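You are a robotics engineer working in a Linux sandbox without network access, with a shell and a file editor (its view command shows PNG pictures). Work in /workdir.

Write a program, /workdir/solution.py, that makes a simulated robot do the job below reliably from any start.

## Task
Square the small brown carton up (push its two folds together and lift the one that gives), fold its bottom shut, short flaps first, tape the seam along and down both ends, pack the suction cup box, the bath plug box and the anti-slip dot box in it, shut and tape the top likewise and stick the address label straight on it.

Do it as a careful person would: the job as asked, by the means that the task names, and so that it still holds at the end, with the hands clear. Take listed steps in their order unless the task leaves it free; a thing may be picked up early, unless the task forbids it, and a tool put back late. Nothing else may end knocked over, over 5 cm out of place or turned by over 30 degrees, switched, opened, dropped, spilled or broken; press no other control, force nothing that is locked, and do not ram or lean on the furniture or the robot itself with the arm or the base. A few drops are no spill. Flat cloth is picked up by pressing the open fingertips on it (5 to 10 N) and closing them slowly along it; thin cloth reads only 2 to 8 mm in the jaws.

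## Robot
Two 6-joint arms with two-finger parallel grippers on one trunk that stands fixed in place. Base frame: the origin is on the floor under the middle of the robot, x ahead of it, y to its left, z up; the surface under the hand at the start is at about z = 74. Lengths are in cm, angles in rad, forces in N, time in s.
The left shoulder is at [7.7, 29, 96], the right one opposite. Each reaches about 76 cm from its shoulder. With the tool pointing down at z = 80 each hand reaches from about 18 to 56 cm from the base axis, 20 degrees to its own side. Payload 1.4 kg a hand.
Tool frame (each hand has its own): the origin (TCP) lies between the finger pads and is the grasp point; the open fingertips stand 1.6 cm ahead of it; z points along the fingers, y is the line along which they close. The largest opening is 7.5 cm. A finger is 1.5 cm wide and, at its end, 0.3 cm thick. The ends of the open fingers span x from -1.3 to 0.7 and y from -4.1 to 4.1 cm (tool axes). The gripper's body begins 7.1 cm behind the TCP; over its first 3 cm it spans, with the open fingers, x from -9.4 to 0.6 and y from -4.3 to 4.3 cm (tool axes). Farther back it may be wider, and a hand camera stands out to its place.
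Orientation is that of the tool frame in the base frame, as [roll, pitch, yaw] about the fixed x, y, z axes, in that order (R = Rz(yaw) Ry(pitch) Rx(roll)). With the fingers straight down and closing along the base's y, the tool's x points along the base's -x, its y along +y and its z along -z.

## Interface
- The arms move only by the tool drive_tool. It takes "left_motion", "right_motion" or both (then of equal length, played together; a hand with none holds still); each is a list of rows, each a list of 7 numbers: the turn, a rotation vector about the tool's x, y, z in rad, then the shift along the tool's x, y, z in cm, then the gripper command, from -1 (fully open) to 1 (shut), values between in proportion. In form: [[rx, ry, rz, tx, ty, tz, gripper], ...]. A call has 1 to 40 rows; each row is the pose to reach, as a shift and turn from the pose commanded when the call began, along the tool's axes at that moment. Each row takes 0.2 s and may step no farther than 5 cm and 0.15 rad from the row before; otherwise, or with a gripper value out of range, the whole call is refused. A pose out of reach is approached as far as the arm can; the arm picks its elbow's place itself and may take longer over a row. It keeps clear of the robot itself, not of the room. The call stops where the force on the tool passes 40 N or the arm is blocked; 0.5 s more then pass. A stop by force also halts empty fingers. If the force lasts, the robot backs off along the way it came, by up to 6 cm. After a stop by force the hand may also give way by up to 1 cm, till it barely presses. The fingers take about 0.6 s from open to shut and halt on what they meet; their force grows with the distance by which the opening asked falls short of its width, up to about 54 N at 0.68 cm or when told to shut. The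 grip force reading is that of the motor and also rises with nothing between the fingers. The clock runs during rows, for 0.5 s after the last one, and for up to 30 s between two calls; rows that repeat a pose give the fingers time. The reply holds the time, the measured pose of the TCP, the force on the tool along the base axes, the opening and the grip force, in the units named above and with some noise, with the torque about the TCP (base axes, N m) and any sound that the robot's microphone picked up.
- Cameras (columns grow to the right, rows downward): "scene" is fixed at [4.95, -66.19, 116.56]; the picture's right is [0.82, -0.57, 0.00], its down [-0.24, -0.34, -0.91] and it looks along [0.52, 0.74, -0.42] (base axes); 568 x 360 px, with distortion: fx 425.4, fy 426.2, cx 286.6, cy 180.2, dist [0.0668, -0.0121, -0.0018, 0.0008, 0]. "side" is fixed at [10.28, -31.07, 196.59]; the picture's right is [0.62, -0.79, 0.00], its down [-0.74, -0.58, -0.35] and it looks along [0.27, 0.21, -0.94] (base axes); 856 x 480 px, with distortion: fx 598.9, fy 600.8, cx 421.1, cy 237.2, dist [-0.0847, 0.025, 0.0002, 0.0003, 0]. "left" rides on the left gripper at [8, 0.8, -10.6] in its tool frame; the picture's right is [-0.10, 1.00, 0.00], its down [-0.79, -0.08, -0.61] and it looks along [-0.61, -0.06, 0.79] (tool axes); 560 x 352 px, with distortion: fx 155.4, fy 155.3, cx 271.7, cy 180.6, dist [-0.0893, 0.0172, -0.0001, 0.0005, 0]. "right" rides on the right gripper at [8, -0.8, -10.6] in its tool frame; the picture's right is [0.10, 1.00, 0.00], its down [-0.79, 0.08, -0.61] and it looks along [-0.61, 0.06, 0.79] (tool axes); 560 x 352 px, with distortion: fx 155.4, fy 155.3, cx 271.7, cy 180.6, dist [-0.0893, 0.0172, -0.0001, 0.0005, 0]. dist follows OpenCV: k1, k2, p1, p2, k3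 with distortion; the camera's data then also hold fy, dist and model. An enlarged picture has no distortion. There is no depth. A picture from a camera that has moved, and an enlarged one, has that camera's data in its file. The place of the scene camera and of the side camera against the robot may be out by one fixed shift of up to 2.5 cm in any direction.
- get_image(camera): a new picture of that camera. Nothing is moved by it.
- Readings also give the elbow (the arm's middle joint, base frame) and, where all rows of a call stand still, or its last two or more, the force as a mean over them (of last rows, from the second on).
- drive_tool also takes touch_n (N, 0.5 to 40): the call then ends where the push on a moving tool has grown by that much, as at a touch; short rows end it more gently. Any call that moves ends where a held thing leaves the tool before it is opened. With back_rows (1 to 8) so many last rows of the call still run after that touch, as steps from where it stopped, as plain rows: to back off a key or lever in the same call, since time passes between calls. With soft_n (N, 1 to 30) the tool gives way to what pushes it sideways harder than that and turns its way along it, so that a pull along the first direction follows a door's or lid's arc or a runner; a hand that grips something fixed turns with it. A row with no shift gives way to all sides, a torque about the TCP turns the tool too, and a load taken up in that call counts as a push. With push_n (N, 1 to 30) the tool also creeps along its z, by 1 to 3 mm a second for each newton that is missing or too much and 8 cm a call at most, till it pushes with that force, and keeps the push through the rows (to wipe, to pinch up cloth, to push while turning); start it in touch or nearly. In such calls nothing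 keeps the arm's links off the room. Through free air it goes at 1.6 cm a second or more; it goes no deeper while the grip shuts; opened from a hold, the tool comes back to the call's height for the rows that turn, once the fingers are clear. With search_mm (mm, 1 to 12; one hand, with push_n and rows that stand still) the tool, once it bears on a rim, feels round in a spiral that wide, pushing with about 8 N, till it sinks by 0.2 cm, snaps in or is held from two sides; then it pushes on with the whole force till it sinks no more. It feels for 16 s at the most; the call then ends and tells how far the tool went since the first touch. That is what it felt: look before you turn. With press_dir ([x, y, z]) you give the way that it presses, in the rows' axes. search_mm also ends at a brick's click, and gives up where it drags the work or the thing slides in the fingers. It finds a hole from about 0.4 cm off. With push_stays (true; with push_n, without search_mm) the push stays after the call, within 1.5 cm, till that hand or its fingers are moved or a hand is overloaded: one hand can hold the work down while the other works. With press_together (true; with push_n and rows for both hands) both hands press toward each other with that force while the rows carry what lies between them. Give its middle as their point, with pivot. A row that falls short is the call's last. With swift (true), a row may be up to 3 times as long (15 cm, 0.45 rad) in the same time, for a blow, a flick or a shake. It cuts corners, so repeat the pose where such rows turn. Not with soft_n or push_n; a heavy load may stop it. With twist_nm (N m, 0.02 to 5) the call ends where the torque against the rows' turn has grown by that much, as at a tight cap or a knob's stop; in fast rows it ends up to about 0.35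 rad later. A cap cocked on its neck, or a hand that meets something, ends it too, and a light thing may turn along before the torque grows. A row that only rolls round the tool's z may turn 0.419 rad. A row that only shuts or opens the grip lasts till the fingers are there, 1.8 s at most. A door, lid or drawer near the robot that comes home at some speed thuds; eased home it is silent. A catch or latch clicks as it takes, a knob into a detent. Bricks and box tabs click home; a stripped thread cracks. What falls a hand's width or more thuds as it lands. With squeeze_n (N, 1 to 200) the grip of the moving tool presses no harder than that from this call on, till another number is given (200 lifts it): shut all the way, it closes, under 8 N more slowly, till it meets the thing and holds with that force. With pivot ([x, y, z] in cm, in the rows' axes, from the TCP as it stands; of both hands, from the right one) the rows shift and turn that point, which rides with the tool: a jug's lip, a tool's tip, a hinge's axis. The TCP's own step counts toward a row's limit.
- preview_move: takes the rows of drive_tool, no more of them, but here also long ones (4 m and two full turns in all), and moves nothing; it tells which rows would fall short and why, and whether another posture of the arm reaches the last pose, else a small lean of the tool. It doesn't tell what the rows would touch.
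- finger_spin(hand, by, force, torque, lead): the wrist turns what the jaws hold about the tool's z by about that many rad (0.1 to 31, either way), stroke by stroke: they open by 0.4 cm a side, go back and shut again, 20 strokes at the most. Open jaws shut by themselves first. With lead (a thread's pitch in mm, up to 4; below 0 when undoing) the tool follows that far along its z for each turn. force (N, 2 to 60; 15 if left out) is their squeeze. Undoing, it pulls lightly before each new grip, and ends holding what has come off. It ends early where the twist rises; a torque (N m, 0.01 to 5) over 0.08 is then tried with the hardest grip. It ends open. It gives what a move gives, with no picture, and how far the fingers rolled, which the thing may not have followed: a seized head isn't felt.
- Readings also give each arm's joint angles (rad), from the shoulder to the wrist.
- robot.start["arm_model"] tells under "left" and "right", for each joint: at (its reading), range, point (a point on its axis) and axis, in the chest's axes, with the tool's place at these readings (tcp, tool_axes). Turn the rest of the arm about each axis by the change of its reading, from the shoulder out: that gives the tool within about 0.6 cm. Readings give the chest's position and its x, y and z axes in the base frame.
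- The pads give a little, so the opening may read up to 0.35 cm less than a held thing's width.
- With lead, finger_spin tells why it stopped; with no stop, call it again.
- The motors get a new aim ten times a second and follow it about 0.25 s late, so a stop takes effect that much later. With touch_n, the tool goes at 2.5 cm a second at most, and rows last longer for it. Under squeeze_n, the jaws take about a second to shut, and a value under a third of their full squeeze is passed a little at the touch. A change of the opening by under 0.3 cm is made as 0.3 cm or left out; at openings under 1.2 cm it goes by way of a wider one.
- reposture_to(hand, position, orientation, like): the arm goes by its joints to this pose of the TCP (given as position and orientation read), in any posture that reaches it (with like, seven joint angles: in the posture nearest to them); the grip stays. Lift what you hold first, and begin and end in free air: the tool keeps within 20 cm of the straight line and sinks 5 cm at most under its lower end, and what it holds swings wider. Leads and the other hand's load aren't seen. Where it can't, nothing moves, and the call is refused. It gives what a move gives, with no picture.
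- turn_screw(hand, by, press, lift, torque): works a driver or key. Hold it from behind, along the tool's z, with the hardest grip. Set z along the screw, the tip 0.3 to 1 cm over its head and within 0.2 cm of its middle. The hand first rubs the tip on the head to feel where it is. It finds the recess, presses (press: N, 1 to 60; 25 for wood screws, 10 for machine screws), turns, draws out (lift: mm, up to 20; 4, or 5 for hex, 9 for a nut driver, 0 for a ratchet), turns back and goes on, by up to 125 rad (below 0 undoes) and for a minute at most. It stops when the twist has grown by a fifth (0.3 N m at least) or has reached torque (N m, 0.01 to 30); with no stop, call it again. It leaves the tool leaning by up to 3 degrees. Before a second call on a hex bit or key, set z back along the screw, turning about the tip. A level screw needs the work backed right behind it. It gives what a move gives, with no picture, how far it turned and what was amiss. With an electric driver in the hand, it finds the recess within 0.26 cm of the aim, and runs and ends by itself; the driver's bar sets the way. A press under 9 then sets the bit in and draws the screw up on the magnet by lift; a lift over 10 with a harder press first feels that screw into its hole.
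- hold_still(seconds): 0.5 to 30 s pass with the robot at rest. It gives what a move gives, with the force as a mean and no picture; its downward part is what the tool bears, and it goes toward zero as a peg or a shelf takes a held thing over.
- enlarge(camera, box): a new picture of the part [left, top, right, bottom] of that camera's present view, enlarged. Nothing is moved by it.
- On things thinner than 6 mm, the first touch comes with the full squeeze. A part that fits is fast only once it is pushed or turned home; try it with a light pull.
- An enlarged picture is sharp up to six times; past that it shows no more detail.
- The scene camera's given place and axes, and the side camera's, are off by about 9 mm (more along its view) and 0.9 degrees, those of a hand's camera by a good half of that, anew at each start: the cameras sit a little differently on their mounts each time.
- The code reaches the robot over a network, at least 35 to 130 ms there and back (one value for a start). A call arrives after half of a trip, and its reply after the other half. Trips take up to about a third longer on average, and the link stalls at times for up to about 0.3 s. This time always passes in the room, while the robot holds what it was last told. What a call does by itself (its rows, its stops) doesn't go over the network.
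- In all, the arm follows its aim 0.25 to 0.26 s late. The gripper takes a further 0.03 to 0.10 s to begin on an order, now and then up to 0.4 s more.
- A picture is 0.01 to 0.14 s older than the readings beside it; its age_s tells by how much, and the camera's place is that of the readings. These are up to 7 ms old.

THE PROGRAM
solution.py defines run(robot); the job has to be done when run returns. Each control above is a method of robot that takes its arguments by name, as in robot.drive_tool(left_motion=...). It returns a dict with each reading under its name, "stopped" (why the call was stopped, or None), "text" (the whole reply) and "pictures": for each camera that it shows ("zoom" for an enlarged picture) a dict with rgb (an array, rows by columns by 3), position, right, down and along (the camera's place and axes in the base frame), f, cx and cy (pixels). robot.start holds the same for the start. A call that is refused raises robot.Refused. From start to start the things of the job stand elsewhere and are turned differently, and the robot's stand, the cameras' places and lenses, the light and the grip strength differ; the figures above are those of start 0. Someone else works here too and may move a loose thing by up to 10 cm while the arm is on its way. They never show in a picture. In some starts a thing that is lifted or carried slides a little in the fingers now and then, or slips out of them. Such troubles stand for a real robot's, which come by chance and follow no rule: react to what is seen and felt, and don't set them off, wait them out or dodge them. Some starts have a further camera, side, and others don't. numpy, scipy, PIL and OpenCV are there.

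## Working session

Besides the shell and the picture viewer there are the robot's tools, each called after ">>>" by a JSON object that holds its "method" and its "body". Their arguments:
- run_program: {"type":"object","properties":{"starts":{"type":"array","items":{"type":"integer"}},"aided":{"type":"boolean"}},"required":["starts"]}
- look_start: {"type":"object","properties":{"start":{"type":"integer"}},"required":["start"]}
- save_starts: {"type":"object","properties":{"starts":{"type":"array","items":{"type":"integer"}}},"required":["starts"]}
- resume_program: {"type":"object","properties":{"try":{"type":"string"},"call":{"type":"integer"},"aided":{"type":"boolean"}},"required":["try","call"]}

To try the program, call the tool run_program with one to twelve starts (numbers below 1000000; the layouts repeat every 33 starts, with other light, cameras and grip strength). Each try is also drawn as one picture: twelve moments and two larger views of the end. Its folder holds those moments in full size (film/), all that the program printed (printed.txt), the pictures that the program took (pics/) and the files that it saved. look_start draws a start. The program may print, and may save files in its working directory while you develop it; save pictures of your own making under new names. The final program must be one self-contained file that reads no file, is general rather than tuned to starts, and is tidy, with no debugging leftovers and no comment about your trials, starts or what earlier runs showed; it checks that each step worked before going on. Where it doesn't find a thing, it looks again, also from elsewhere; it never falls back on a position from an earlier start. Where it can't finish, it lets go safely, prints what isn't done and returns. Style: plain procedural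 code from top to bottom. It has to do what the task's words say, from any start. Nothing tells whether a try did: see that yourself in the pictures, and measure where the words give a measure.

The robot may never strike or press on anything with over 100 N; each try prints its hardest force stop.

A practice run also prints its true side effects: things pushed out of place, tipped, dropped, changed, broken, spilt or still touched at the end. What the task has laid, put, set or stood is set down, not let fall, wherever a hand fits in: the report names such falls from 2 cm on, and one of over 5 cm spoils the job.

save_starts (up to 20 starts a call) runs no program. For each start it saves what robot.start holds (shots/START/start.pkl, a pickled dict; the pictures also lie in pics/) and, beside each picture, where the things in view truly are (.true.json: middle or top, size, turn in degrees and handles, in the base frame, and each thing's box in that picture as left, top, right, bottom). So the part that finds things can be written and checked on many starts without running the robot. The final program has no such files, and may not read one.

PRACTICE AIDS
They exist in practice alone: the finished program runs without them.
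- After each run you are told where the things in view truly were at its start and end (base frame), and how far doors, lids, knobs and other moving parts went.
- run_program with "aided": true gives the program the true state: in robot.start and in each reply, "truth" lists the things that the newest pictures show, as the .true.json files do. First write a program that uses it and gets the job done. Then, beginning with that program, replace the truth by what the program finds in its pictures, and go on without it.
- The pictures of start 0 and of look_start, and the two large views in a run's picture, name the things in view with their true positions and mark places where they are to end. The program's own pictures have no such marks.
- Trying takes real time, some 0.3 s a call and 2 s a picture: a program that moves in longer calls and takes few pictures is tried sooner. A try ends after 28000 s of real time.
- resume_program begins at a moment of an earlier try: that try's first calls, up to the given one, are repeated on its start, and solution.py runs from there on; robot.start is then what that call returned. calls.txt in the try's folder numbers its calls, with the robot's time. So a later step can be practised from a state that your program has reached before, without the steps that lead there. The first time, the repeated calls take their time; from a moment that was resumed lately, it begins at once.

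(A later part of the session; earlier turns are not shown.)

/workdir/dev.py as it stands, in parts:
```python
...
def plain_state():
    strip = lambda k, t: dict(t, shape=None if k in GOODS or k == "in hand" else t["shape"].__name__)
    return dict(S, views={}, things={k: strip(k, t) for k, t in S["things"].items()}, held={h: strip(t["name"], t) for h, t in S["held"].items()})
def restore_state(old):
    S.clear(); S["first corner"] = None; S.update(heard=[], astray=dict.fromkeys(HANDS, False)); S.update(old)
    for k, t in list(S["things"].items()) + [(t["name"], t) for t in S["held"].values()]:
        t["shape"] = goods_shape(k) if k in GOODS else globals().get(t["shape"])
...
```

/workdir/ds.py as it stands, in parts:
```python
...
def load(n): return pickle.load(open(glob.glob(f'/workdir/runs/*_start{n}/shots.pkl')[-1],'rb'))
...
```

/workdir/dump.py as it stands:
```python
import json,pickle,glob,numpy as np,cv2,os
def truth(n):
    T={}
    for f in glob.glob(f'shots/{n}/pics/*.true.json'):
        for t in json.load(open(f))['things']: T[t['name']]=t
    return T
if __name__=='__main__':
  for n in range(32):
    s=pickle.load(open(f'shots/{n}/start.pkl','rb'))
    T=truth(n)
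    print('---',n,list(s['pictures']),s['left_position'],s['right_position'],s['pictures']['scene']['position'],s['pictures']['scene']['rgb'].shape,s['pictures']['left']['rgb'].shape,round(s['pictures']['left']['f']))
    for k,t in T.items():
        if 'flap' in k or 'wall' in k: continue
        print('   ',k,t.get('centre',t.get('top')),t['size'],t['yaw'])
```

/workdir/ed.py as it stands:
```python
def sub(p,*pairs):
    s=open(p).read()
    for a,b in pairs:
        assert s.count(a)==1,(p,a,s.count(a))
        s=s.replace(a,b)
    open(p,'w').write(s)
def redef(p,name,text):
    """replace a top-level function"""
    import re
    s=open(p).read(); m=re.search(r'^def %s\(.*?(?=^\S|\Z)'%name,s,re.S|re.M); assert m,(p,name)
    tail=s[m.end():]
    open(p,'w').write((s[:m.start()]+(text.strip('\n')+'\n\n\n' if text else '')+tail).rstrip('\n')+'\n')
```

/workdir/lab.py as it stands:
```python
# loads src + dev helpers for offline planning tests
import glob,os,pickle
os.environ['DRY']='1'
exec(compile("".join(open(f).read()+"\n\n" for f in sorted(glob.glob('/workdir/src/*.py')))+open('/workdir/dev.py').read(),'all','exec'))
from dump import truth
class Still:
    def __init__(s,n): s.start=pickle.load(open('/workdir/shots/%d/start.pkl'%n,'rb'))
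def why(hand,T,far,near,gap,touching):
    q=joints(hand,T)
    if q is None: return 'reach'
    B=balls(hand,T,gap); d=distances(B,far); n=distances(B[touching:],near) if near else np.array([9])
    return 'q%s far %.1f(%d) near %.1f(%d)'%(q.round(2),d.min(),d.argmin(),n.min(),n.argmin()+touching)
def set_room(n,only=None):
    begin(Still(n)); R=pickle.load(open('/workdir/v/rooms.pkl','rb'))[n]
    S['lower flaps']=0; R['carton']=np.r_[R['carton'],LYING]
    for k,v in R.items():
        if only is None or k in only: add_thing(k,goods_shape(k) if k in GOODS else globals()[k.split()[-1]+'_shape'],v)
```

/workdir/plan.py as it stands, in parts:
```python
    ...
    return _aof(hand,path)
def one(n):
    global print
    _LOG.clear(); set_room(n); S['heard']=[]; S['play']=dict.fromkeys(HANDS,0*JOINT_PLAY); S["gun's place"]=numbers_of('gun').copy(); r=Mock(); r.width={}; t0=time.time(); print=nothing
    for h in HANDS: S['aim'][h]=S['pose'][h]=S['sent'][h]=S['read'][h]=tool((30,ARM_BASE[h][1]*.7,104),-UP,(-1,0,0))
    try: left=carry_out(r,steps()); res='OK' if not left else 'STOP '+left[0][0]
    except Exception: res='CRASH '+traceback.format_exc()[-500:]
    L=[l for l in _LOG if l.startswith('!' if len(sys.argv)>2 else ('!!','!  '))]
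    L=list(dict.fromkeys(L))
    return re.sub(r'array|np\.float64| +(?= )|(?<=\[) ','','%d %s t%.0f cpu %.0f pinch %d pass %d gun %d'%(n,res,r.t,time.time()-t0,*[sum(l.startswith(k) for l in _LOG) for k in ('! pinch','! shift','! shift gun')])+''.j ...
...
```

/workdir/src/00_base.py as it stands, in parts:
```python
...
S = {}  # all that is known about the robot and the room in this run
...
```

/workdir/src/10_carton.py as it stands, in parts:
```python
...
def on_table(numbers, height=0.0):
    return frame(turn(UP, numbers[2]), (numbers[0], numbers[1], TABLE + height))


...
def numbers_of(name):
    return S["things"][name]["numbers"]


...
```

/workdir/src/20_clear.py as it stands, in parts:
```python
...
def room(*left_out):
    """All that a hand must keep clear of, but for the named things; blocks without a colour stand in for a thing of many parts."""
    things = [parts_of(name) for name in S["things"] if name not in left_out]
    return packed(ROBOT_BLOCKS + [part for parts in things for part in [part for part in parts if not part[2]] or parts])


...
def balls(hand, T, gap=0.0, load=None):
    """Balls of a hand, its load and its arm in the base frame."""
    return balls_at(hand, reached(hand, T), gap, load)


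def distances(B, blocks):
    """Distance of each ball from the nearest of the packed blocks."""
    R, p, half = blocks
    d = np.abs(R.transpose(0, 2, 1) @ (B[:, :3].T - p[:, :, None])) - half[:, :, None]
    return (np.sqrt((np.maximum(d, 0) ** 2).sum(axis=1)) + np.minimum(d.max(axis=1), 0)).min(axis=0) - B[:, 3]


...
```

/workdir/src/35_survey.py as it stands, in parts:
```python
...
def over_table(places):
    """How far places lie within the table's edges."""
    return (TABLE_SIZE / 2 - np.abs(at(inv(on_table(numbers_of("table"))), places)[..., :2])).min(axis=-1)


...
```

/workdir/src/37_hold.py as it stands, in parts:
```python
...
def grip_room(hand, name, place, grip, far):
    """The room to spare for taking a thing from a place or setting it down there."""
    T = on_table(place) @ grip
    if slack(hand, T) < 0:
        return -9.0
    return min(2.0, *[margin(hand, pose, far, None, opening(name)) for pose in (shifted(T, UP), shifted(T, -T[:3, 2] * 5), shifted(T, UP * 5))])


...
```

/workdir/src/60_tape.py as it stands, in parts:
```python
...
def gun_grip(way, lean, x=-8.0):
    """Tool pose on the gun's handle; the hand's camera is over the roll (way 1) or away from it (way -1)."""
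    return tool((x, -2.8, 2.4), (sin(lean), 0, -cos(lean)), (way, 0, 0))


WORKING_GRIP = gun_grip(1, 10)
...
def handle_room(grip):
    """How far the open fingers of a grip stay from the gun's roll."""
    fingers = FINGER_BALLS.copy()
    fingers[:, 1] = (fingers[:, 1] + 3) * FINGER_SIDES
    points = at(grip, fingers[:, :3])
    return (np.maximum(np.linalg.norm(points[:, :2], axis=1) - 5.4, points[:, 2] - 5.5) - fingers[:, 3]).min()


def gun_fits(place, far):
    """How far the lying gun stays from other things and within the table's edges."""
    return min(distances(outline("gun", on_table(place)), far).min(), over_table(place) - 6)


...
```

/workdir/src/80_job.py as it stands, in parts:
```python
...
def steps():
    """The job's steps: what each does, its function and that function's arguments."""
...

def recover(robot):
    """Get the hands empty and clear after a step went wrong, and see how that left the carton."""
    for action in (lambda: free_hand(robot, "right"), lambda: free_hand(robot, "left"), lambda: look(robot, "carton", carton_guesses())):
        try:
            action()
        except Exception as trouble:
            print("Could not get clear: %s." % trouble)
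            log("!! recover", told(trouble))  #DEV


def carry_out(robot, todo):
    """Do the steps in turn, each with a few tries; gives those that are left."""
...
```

View /workdir/v/m.jpg

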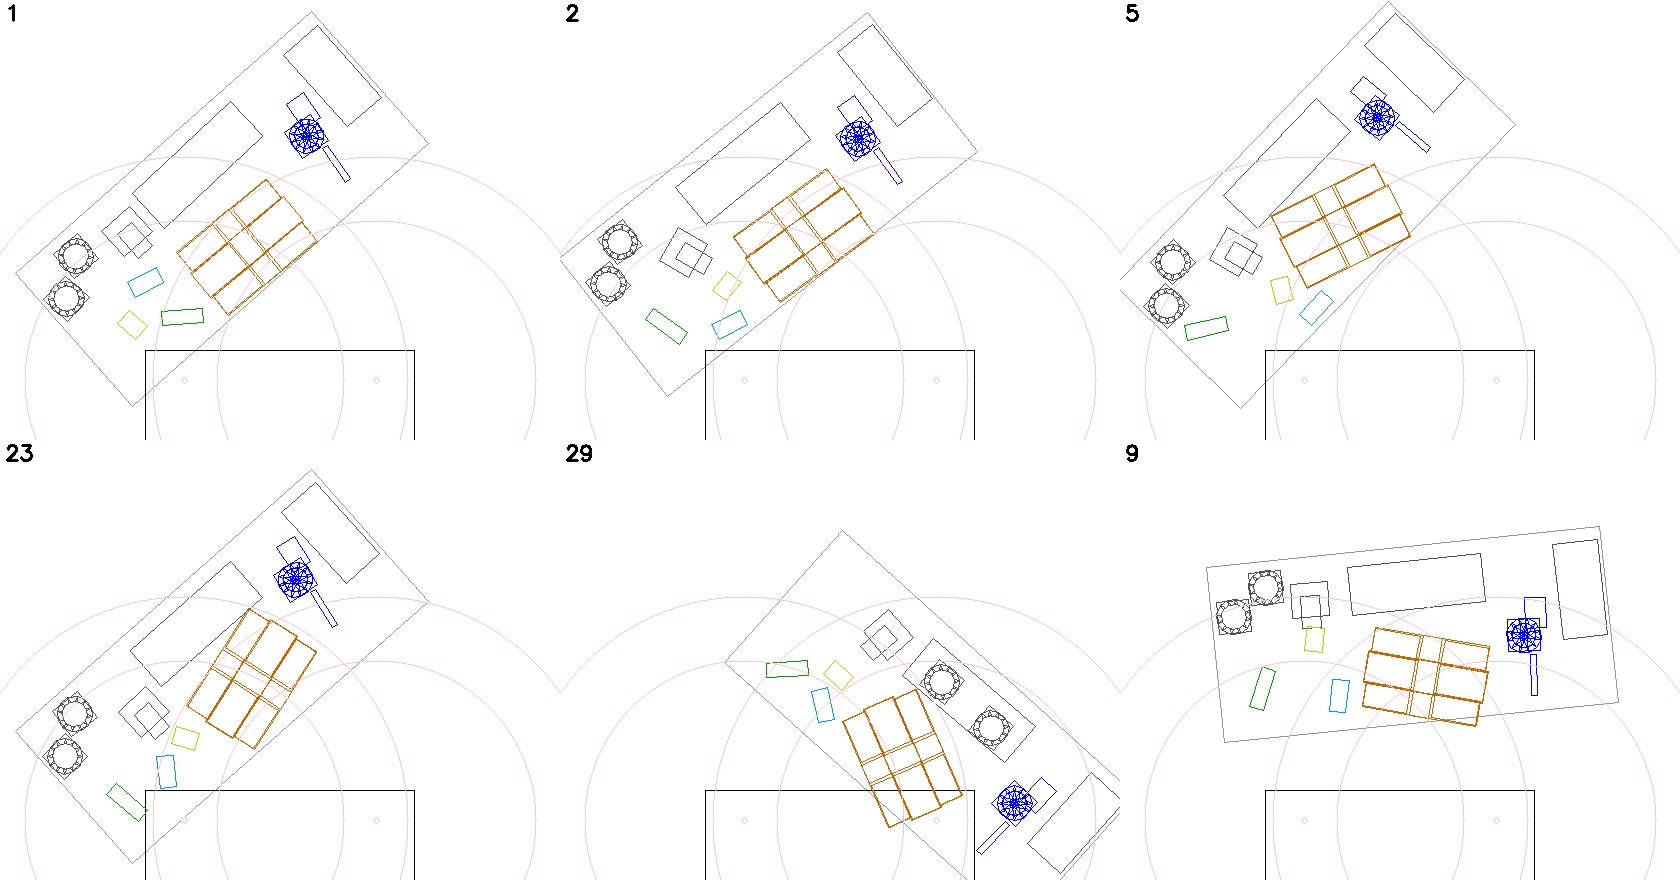

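```bash
cd /workdir && export OMP_NUM_THREADS=1 && sed -i "s/S\['lower flaps'\]=0; R/S['lower flaps']=0; S['first corner']=None; R/" lab.py && python - <<'E'
from ed import *
sub('plan.py',("    try: left=carry_out(r,steps())","    S['n']=n\n    try: left=carry_out(r,steps())"),
("def one(n):","""def recover(robot):
    pickle.dump(plain_state(),open('/workdir/v/mock%d.pkl'%S['n'],'wb')); raise KeyboardInterrupt
def one(n):"""),("    except Exception: res='CRASH","    except KeyboardInterrupt: res='STOP'\n    except Exception: res='CRASH"))
E
timeout 550 python plan.py 1,2,23,29,9,20 v | grep -v "====\|! short\|! long\|! straddle\|! bend" | cut -c1-150; cat src/50_turn.py
```

```text
1 STOP t184 cpu 76 pinch 2 pass 1 gun 0
 ! places 10 [48. 6. 64.] 1.9 [50. 2. 58.] 1.1
 ! squaring place [48. 10. 40.] [48. 10. 30.] 1.20
 ! drag [0. 13. 0. 0. -1.] [ 0. -13. 0.2 0.1 -1. ]
 ! squaring place [48. 10. 30.] [48. 10. 30.] 1.20
 ! lifting 1.50 {'left': (-1, 0), 'right': (-1, 30)}
 ! shift suction cup box left spare 2.0 bonus 0.0 [37. 42. -62.] [38. 53. 270.]
 ! places 10 [48. 6. 28.] 1.8 [44. 10. 34.] 1.6
 ! pinch 2.7 left [0, -3.5, -30, 1] 15 [44. 10. 34.]
 ! pinch 3.8 left [1, 3.5, -15, -1] 0 [48. 6. 64.]
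 !! FAILED tape the bottom the gun is out of reach
2 STOP t165 cpu 77 pinch 2 pass 0 gun 0
 ! places 8 [48. 10. 64.] 1.0 [52. 4. 58.] 0.7
 ! squaring place [51. 11. 36.] [54. 8. 36.] 1.20
 ! drag [0. 13. 0. 0. -1.] [ 0. -13. 0.5 -0. -0.9]
 ! squaring place [54. 8. 36.] [54. 8. 36.] 1.20
 ! lifting 1.50 {'left': (-1, 0), 'right': (-1, 35)}
 ! places 10 [48. 12. 16.] 1.8 [50. 8. 16.] 1.3
 ! pinch 2.2 left [0, 3.5, -30, 1] 15 [46. 12. 22.]
 ! pinch 3.0 left [1, 3.5, -15, -1] 0 [48. 10. 64.]
 !! FAILED tape the bottom the gun is out of reach
23 STOP t447 cpu 459 pinch 3 pass 2 gun 1
 ! places 10 [48. 0. 58.] 1.9 [46. 2. 58.] 1.8
 ! squaring place [50. 9. 57.] [50. -0. 27.] 0.71
 ! drag [0. 13. 0. 0. -1.] [ 0. -13. 0.5 -0. -0.9]
 ! squaring place [50. -0. 27.] [50. -0. 27.] 0.71
 ! lifting 1.50 {'left': (-1, 0), 'right': (-1, 20)}
 ! places 20 [40. 8. 58.] 3.5 [46. 0. 52.] 2.9
 ! pinch 5.0 left [0, 3.5, -15, 1] 15 [40. 8. 58.]
 ! shift gun right spare 2.0 bonus -3.3 [81. -5. 33.] [60 -15 70]
 ! places 20 [40. 14. 4.] 4.0 [46. 12. 4.] 3.3
 ! topple 1.0 (1, (40, 60), (0, 42)) (-1, (0, 60), (0, 60)) [40. 8. 90.]
 ! pinch 0.3 right [0, 3.5, -15, 1] 15 [45. 1. 110.]
 ! pinch 6.0 left [0, 3.5, 0, 1] 0 [40. 14. 4.]
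 ! shift bath plug box left spare 2.0 bonus 0.0 [ 32. 30. -106.] [26. 47. 90.]
 !! FAILED pack the suction cup box the suction cup box is out of reach
29 STOP t219 cpu 26 pinch 1 pass 3 gun 0
 ! places 10 [40. -6. 52.] 2.0 [40. -4. 46.] 2.0
 ! squaring place [25. -19. -67.] [34. -19. -37.] -1.94
 ! drag [0. 13. -0.1 -0.2 -1. ] [0. -8. -0.4 0.2 -0.9]
 ! shift suction cup box left spare 2.0 bonus 0.0 [42. 5. 12.] [44. 11. 330.]
 ! squaring place [34. -19. -37.] [34. -13. -17.] 0.42
 ! drag [0. 13. 0. 0. -1.] [ 0. -13. 0. 0. -1.]
 ! shift bath plug box right spare 1.8 bonus -0.8 [51. 0. 47.] [62. 5. 30.]
 ! squaring place [34. -13. -17.] [34. -13. -17.] 0.92
 ! lifting 1.50 {'left': (-1, 0), 'right': (-1, 0)}
 ! shift suction cup box left spare 1.3 bonus -0.5 [44. 11. -30.] [62. 17. 300.]
 ! places 20 [40. -6. 52.] 4.0 [40. -4. 46.] 4.0
 ! pinch 4.6 left [0, 0, -30, 1] 45 [40. -6. 52.]
 !! FAILED tape the bottom the gun is out of reach
9 STOP t446 cpu 313 pinch 2 pass 3 gun 1
 ! places 10 [46. -2. 52.] 1.1 [46. -4. 46.] 1.0
 ! squaring place [51. -8. -10.] [51. -8. -10.] 1.20
 ! lifting 1.50 {'left': (-1, 5), 'right': (-1, 10)}
 ! places 20 [46. -2. 52.] 3.1 [46. -4. 46.] 3.0
 ! pinch 4.5 left [0, 0, -30, 1] 15 [46. -2. 52.]
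 ! shift gun right spare 1.8 bonus -0.2 [64. -39. 2.] [60 -42 40]
 ! places 23 [46. -10. 58.] 4.6 [46. -10. 52.] 4.4
 ! topple 1.2 (1, (40, 45), (0, 42)) (-1, (0, 60), (0, 60)) [46. -2. 75.]
 ! pinch 5.9 right [0, 0, -30, 1] 15 [46. -10. 58.]
 ! shift bath plug box left spare 0.4 bonus -0.5 [63. 27. 174.] [44. 8. 150.]
 ! shift suction cup box right spare 1.5 bonus -2.0 [45. 19. -6.] [44. -31. 0.]
 !! FAILED pack the anti-slip dot box the anti-slip dot box is out of reach
# ---------------------------------------------------------------- turning the carton
# A place is x, y and turn; places to choose from come with a liking each.

PROPPED = -126  # tilted so far, the carton leans on the left fingers by its own weight


def carried(C, theta, place, t):
    """The carton at the share t of its way from C to standing at a place."""
    lying = C[2, 2] < 0.5
    x, y = C[:2, 3] + (place[:2] - C[:2, 3]) * np.interp(t, (0.05, 0.75), (0, 1))
    yaw = np.interp(t, (0.1, 0.85), (wrap(yaw_of(C[:3, 1]) - 90), place[2]))
    hover = np.interp(t, (0, 0.15, 0.9, 1), (0, 1.8, 1.8, -0.2) if lying else (0, 0.4, 0.4, 0))
    return resting((x, y, yaw), np.interp(t, (0.05, 0.9), (LYING * lying, STANDING)), theta, hover)


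def carton_clearance(C, theta, others):
    """How far the carton's outline stays from other things."""
    corners = at(C, carton_corners(theta))
    points = np.vstack([np.linspace(corners[i], corners[j], 9) for i, j in EDGES])
    return distances(np.column_stack([points, np.zeros(len(points))]), others).min()


def flap_grip(C, theta, grip, bend, bent=True, back=0.0):
    """Tool pose that pinches a flap which is bent outward by `bend`, or is about to be."""
    side, along, slant, sign = grip
    hinge, axis, out, normal, _ = flap(side, theta, -bend)
    z = axis * sin(slant) - out * cos(slant)
    return C @ tool(hinge + axis * along + (out if bent else UP) * 5.8 - z * back, z, cross(sign * normal, z))


def plan_pinch(C, theta, places):
    """The worth, hand, grip, bend and place of the best way to carry the carton by a flap to one of some places, or else toward them."""
    far, others, best, lying = fixtures(), fixtures("table"), (-9.0,), C[2, 2] < 0.5
    here = vec(*C[:2, 3], wrap(yaw_of(C[:3, 1]) - 90))
    halfway = [here + off for off in product((0, -5, 5), (0, -7, 7), (0, -20, 20)) if over_table(C[:3, 3] + (*off[:2], 0)) > 7]
    halfway = [(place, -0.3 - np.linalg.norm((place - places[0][0]) / vec(1, 1, 4)) / 30) for place in halfway]
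    near = {side: carton_blocks(np.eye(4), theta, without=side) for side in (FAR, NEAR)}
    stops = [(place, min(2.0, min(carton_clearance(B, theta, others) for B in frames) + 0.5), liking, frames) for place, liking in places + halfway
             for frames in [[carried(C, theta, place, t) for t in (1, 0.9, 0.7, 0.45, 0.25)]]]

    def spare(hand, B, grip, gap, *bending):
        return margin(hand, flap_grip(B, theta, grip, *bending), far, packed([(B @ T, half) for T, half, _ in near[grip[0]]]), gap, 0)

    for hand, *grip in product(HANDS, (FAR,) if lying else (FAR, NEAR), (0, -3.5, 3.5), (0, -15, 15, -30, 30, -45, 45), (1, -1)):
        for bend in (15, 25, 35, 45) if lying else (0,):
            worth = min(2.0, spare(hand, C, grip, 6.0, bend, False), spare(hand, C, grip, 6.0, bend, False, 4) + 0.5, spare(hand, C, grip, 0.4, bend))
            if worth > 0.6:
                break
        for place, clearance, liking, frames in stops:
            least, bonus = min(worth, clearance), liking - bend / 40 - (grip[2] / 55) ** 2
            for B in frames:
                if least >= 0.3 and least + bonus > best[0]:
                    least = min(least, spare(hand, B, grip, 0.4, 0))
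            if least >= 0.3 and least + bonus > best[0]:
                best = least + bonus, hand, grip, bend, place
    return best


def pinch_room(C, places):
    """How well the carton could be carried on from C."""
    return plan_pinch(C, 90, [(place, 0) for place, _ in places[:6]])[0] + 1.2 if places else -9.0


def carry_by_flap(robot, places):
    """Take the carton by a flap and stand it at one of some places."""
    plan = plan_pinch(*carton(), places)
    if len(plan) == 1:
        raise Failed("no flap to carry the carton by is in reach")
    _, hand, grip, bend, place = plan
    log("! pinch %.1f" % plan[0], *plan[1:])  #DEV
    clear_away(robot, [bulk(carried(*carton(), place, t), carton()[1]) for t in (0.25, 0.45, 0.7, 1)])
    make_way(robot, hand, *[flap_grip(carried(*carton(), place, t), carton()[1], grip, 0) for t in (0.25, 0.7, 1)])
    travel(robot, hand, flap_grip(*carton(), grip, bend, False, 4), gap_command(6))
    confirm(robot, "carton")
    (C, theta), unmoved = carton(), numbers_of("carton").copy()
    move(robot, hand, flap_grip(C, theta, grip, bend, False))
    drive(robot, {hand: line(S["aim"][hand], flap_grip(C, theta, grip, bend), least=5)}, {hand: SHUT})
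    state(robot, "pinched", [hand])  #DEV
    if S["gap"][hand] > 0.12:
        poses = [flap_grip(carried(C, theta, place, t), theta, grip, bend * max(0, 1 - 4 * t)) for t in np.linspace(0.05, 1, 20)]
        move(robot, hand, *[bearing(hand, T, UP) for T in poses], cm=2, rad=0.1)
        state(robot, "set", [hand]); carton_state(robot)  #DEV
    set_grip(robot, hand, gap_command(2.0))
    set_grip(robot, hand, gap_command(6.0))
    numbers_of("carton")[[0, 1, 2, TILT]] = *place, STANDING
    look(robot, "carton", [unmoved], free=())
    withdraw(robot, hand)
    look(robot, "carton", [unmoved])


def slide_carton(robot, places):
    """Slide the standing carton between the fingertips of both hands toward one of some places."""
    here, theta, far, plans = numbers_of("carton").copy(), carton()[1], fixtures(), []
    way = max(places, key=lambda pair: pair[1] - np.linalg.norm((pair[0] - here[PLACE]) / vec(1, 1, 3)) / 20)[0] - here[PLACE]
    way *= 30 / max(30, abs(way[2]))
    near = [packed(carton_shape(carton_but(PLACE, here[PLACE] + way * t))) for t in (0, 1)]

    def poke(hand, side, R, t, off=0.0, force=0.0):
        C, (middle, _, normal, _, _) = resting(here[PLACE] + way * t, STANDING, theta), wall(side, theta)
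        T = tip_at(at(C, middle + normal * (0.5 + off)), R)
        return bearing(hand, T, -C[:3, :3] @ normal * force) if force else T

    def worth(hand, side, R):
        return min(1.5, *[margin(hand, poke(hand, side, R, t, off), far, near[t]) for t, off in product((0, 1), (0, 2.5))]) - R[2, 2]

    for who in [sides_for(*carton(), pair) for pair in ((FAR, NEAR), (LEFT, RIGHT))]:
        holds = [(hand, side, max(leanings(60), key=lambda R: worth(hand, side, R))) for hand, side in who.items()]
        plans.append((min(worth(*hold) + hold[2][2, 2] for hold in holds), holds))
    spare, holds = max(plans, key=lambda plan: plan[0])
    log("! slide %.1f" % spare, here[PLACE].round(), way.round(), [hold[1] for hold in holds])  #DEV
    if spare < 0:
        raise Failed("the carton's walls are out of reach")
    clear_away(robot, [bulk(resting(here[PLACE] + way * t, STANDING, theta), theta) for t in (0.5, 1)])
    travel_both(robot, {hold[0]: poke(*hold, 0, 2.5) for hold in holds}, dict.fromkeys(HANDS, SHUT))
    confirm(robot, "carton")
    keys = [(0, 0, 0)] + [(t, 0, 5) for t in np.linspace(0, 1, 9)] + [(1, 0, 0), (1, 2.5, 0)]
    move_both(robot, *[[poke(*hold, *key) for key in keys] for hold in holds], cm=1.0)
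    numbers_of("carton")[PLACE] = here[PLACE] + way
    look(robot, "carton", [here])


def toppled(place, t):
    """The carton at the share t of its way from upside down to propped at a place; at 2 it lies."""
    numbers = numbers_of("carton")
    return resting(numbers[PLACE] + (place - numbers[PLACE]) * min(1.0, 2 * t), np.interp(t, (0.4, 1, 2), (UPSIDE_DOWN, PROPPED, LYING)), numbers[THETA])


def wall_touch(hand, hold, place, t, off=0.0):
    """The shut fingers in the middle of a hand's long wall, and the way to push."""
    C, sign = toppled(place, t), -1 if hand == "left" else 1
    swing, lean = np.add(hold[1], np.subtract(hold[2], hold[1]) * min(1.0, 2 * t))
    level = sign * cross(C[:3, 1], UP) * cos(swing) - C[:3, 1] * sin(swing)
    return tool(at(C, (sign * (WIDE / 2 + CARD + 0.3 + off), 0, 0)), level * cos(lean) - UP * sin(lean), hold[0] * cross(level, UP), TIP), -sign * C[:3, 0]


def letting_down(hold, place):
    """The left hand's poses as it lowers the carton's edge and slides out from under it."""
    T, push = wall_touch("left", hold, place, 1)
    low = shifted(T, UP * (TABLE + 1.0 - at(T, TIP)[2]))
    return low, shifted(low, -unit(push * vec(1, 1, 0)) * 7)


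def plan_toppling(places, next_places):
    """The worth, holds and place of the best way to lay the carton down between both hands, from where it can go on to the next places."""
    theta, far, others, best = carton()[1], fixtures(), fixtures("table"), (-9.0,)
    for place, liking in sorted(places, key=lambda pair: -pair[1]):
        worth, holds = min(1.5, min(carton_clearance(toppled(place, t), theta, others) for t in (0.25, 0.5, 1, 2))), {}
        if worth + liking <= best[0] or worth <= 0:
            continue
        near = {t: packed(carton_blocks(toppled(place, t), theta)) for t in (0, 0.25, 0.5, 1)}
        for hand in HANDS:
            def spare(hold, *stops):
                return min(margin(hand, wall_touch(hand, hold, place, t, off)[0], far, near[t], 0.0, FINGERS) for t, off in stops)

            options = [(-9.0, None)]
            for sign in (1, -1) if worth > 0 and worth + liking > best[0] else ():
                firsts = sorted((min(2.0, spare((sign, aim, aim), (0, 3), (0, 0))) - abs(aim[0]) / 200, aim) for aim in product(range(-60, 61, 20), (15, 30, 45, 60)))
                for last in product((0, 20, -20, 40), (35, 42) if hand == "left" else (30, 45, 60)):
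                    least = spare((sign, last, last), (0.5, 0), (1, 0), (1, 3 * (hand == "right")))
                    if hand == "left":
                        least = min([least] + [margin(hand, T, far) + 0.8 for T in letting_down((sign, last, last), place)])
                    options += [(min(start, least, spare((sign, first, last), (0.25, 0))) - abs(last[0]) / 100, (sign, first, last)) for start, first in firsts[-3:] if least > 0]
            worth, holds[hand] = min(worth, max(options)[0]), max(options)[1]
        for turn_off in (0, 8):
            if worth > 0 and worth + liking > best[0]:
                worth = min(worth, pinch_room(toppled(place + (0, 0, turn_off), 2), next_places) + 0.5)
        if worth > 0 and worth + liking > best[0]:
            best = worth + liking, holds, place
    return best


def topple_carton(robot, next_places):
    """Tip the carton over between both hands and let it down on the left fingers, so that it lies on a long wall."""
    here = numbers_of("carton")[PLACE]
    places = [vec(here[0] + x, here[1] + y, yaw) for x, y, yaw in product(range(-9, 7, 3), range(-10, 16, 5), range(15, 91, 15))]
    plan = plan_toppling([(place, -abs(place[2] - 55) / 70 - np.hypot(*(place - here)[:2]) / 25) for place in places if over_table(place) > 9], next_places)
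    if len(plan) == 1:
        raise Failed("no way to turn the carton over is in reach")
    _, holds, place = plan
    log("! topple %.1f" % plan[0], *holds.values(), place.round())  #DEV

    def guide(steps, **options):
        touches = {hand: [(wall_touch(hand, holds[hand], place, t), force) for t, force in steps] for hand in HANDS}
        move_both(robot, *[[bearing(hand, T, push * force) for (T, push), force in touches[hand]] for hand in HANDS], **options)
        carton_state(robot, "guide %.2f" % steps[-1][0])  #DEV

    clear_away(robot, [bulk(toppled(place, t), carton()[1]) for t in (0.25, 0.5, 1, 2)] + [cube for T in letting_down(holds["left"], place) for cube in cubes(balls("left", T))])
    travel_both(robot, {hand: wall_touch(hand, holds[hand], place, 0, 3)[0] for hand in HANDS}, dict.fromkeys(HANDS, SHUT))
    confirm(robot, "carton")
    guide([(0, 0), (0, 5)], cm=1)
    guide([(t, 5) for t in np.linspace(0.05, 0.5, 10)], cm=1.5, rad=0.08)
    guide([(t, 5) for t in np.linspace(0.55, 1, 10)] + [(1, 0)], cm=1.2, rad=0.08)
    move(robot, "right", wall_touch("right", holds["right"], place, 1, 4)[0])
    move(robot, "left", *letting_down(holds["left"], place), cm=0.7)
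    numbers_of("carton")[[0, 1, 2, TILT]] = *place, LYING
    look(robot, "carton", [carton_but(TILT, UPSIDE_DOWN)])
```

```bash
cd /workdir && export OMP_NUM_THREADS=1 && grep -h "shift gun" runs/07[013]*/log.txt | awk '{print $8}' | sort -n | uniq -c | tr '\n' ';'; cat > k29.py <<'E'
exec(open('/workdir/lab.py').read())
for n in map(int,sys.argv[1].split(',')):
    restore_state(pickle.load(open('/workdir/v/mock%d.pkl'%n,'rb')))
    far,bes,ly=room('gun'),room('gun','table'),numbers_of('gun')
    print(n,'gun',ly,'carton',numbers_of('carton')[:3],'table',numbers_of('table'))
    keys=[key for key in product((1, -1), range(-50, 81, 10), (-8.5, -11, -14, -17)) if handle_room(gun_grip(*key)) > 0.3]
    o=sorted([(round(float(grip_room('right','gun',ly,gun_grip(*k),far)),1),k) for k in keys],reverse=True)
    print(o[:8])
    places=[p for p in map(np.array, product(range(12, 64, 3), range(-66, 0, 3), range(-90, 151, 10))) if np.hypot(*(numbers_of("carton")[:2] - p[:2]))>22 and over_table(p)>7 and grip_room("right", "gun", p, WORKING_GRIP, far) > 0.7 and gun_fits(p, bes) > 1.2]
    print(len(places),places[:1],places[-1:])
    for w,k in o[:8]: print(k,max((round(float(grip_room('right','gun',p,gun_grip(*k),far)),1),tuple(p.tolist())) for p in places) if places else None,end=';')
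    print()
E
python k29.py 1,2,29
```

```text
      1 -0.4;     47 -0.2;1 gun [82.4 -8.3 35.3] carton [48.  6. 64.] table [59.71 18.11 41.52]
[(2.0, (-1, 50, -17)), (-0.5, (-1, 60, -11)), (-0.5, (-1, 60, -14)), (-0.5, (-1, 60, -17)), (-2.9, (-1, 70, -11)), (-2.9, (-1, 70, -14)), (-2.9, (-1, 70, -17)), (-5.3, (-1, 80, -8.5))]
0 [] []
(-1, 50, -17) None;(-1, 60, -11) None;(-1, 60, -14) None;(-1, 60, -17) None;(-1, 70, -11) None;(-1, 70, -14) None;(-1, 70, -17) None;(-1, 80, -8.5) None;
2 gun [81.55 -5.68 35.47] carton [48. 10. 64.] table [61.   22.63 38.39]
[(2.0, (-1, 50, -17)), (0.8, (-1, 50, -14)), (-0.5, (-1, 60, -11)), (-0.5, (-1, 60, -14)), (-0.5, (-1, 60, -17)), (-2.9, (-1, 70, -8.5)), (-2.9, (-1, 70, -11)), (-2.9, (-1, 70, -14))]
0 [] []
(-1, 50, -17) None;(-1, 50, -14) None;(-1, 60, -11) None;(-1, 60, -14) None;(-1, 60, -17) None;(-1, 70, -8.5) None;(-1, 70, -11) None;(-1, 70, -14) None;
29 gun [ 11.44 -54.56 -43.88] carton [40. -6. 52.] table [ 34.76 -28.28 -41.88]
[(-0.4, (-1, -30, -17)), (-0.5, (-1, -40, -17)), (-0.6, (-1, -50, -17)), (-1.0, (1, 0, -8.5)), (-1.3, (-1, -20, -17)), (-2.1, (1, 10, -8.5)), (-2.2, (-1, -10, -17)), (-2.3, (1, -10, -11))]
82 [array([ 12, -57, -40])] [array([ 33, -27,  50])]
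(-1, -30, -17) (1.8, (33, -27, 50));(-1, -40, -17) (1.1, (33, -27, 50));(-1, -50, -17) (-0.6, (33, -27, 50));(1, 0, -8.5) (1.8, (33, -27, 50));(-1, -20, -17) (1.7, (33, -27, 50));(1, 10, -8.5) (1.8, (33, -27, 50));(-1, -10, -17) (1.8, (33, -27, 50));(1, -10, -11) (1.8, (30, -27, 60));
```

```bash
cd /workdir && export OMP_NUM_THREADS=1 && python - <<'E'
exec(open('/workdir/lab.py').read())
restore_state(pickle.load(open('/workdir/v/mock29.pkl','rb')))
far=room('gun','table')
for k in [(1,0,-8.5),(1,-5,-9),(1,-10,-9.5),(1,10,-8),(-1,-30,-17),(-1,-35,-15)]:
    T=on_table(numbers_of('gun'))@gun_grip(*k); print(k,'%.1f'%handle_room(gun_grip(*k)),why('right',T,far,None,6.1,0),balls('right',T,6.1)[distances(balls('right',T,6.1),far).argmin()])
import json
for f in glob.glob('shots/29/pics/*.true.json'):
    d=json.load(open(f)); d=d if isinstance(d,list) else d.get('things',d)
    print([t for t in d if 'gun' in str(t)][:1])
ims=[cv2.imread(f) for f in sorted(glob.glob('shots/29/pics/*.png')) if 'left' not in f]
cv2.imwrite('v/m.jpg',np.hstack([cv2.resize(i,(i.shape[1]*400//i.shape[0],400)) for i in ims]))
E
sed -n '/^def drag/,/^def /p' src/38_square.py | head -40
```

```text
(1, 0, -8.5) 2.5 q[-1.89  0.14  2.71  0.29  0.    2.02] far -1.0(15) near 9.0(0) [ -0.01 -41.95  81.7    0.9 ]
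(1, -5, -9) 2.6 q[-1.84  0.15  2.67  0.36 -0.08  2.07] far -1.0(15) near 9.0(0) [ -0.02 -41.94  82.42   0.9 ]
(1, -10, -9.5) 2.6 q[-1.8   0.17  2.64  0.43 -0.15  2.12] far -0.9(15) near 9.0(0) [  0.02 -41.98  83.1    0.9 ]
(1, 10, -8) 1.8 q[-2.01  0.16  2.77  0.16  0.17  1.91] far -1.2(15) near 9.0(0) [ -0.22 -41.74  80.14   0.9 ]
(-1, -30, -17) 0.8 q[-1.57  0.55  2.42  0.56 -0.37 -0.73] far -0.5(36) near 9.0(0) [ -3.89 -43.7   90.47   2.3 ]
(-1, -35, -15) -1.2 q[-1.49  0.66  2.29  0.68 -0.39 -0.62] far 0.9(2) near 9.0(0) [  0.11 -43.17  75.49   0.25]
[]
[]
[]
[]
def drag_carton(robot, place):
    """Press the fingertips of both hands on the flat carton and slide it to a place."""
    here, far, presses, above = numbers_of("carton")[PLACE].copy(), fixtures("table"), {}, 3.5 + WIDE * sin(carton()[1])

    def pressing(press, t, height=0.0):
        return tip_at(at(on_table(here + (place - here) * t, height), press[0]), press[1])

    for hand in HANDS:
        options = [((x, y * np.sign(ARM_BASE[hand][1]), 1.2), R) for x in (0, -8, 8) for y in (13, 8) for R in leanings(45)]
        presses[hand] = max(options, key=lambda press: min(1.5, *[margin(hand, pressing(press, t), far) for t in (0, 1)]) - press[1][2, 2] + abs(press[0][1]) / 10 - abs(press[0][0]) / 40)
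    log("! drag", *[np.r_[p[0][:2], p[1][:, 2].round(1)] for p in presses.values()])  #DEV
    clear_away(robot, [bulk(resting(here + (place - here) * t, LYING, 2), 2) for t in (0.3, 0.65, 1)])
    travel_both(robot, {hand: pressing(presses[hand], 0, above) for hand in HANDS}, dict.fromkeys(HANDS, SHUT))
    confirm(robot, "carton")
    paths = []
    for hand, press in presses.items():
        pull = 3 * unit(pressing(press, 1, 1e-6)[:3, 3] - pressing(press, 0)[:3, 3])
        paths.append([pressing(press, 0)] + [bearing(hand, pressing(press, t), pull * (t > 0) - UP * 9) for t in np.linspace(0, 1.1, 12)] + [pressing(press, 1.1, above)])
    move_both(robot, *paths, cm=1.2)
    unmoved, numbers_of("carton")[PLACE] = numbers_of("carton").copy(), place
    look(robot, "carton", [unmoved])


def lift_fold(robot):
```

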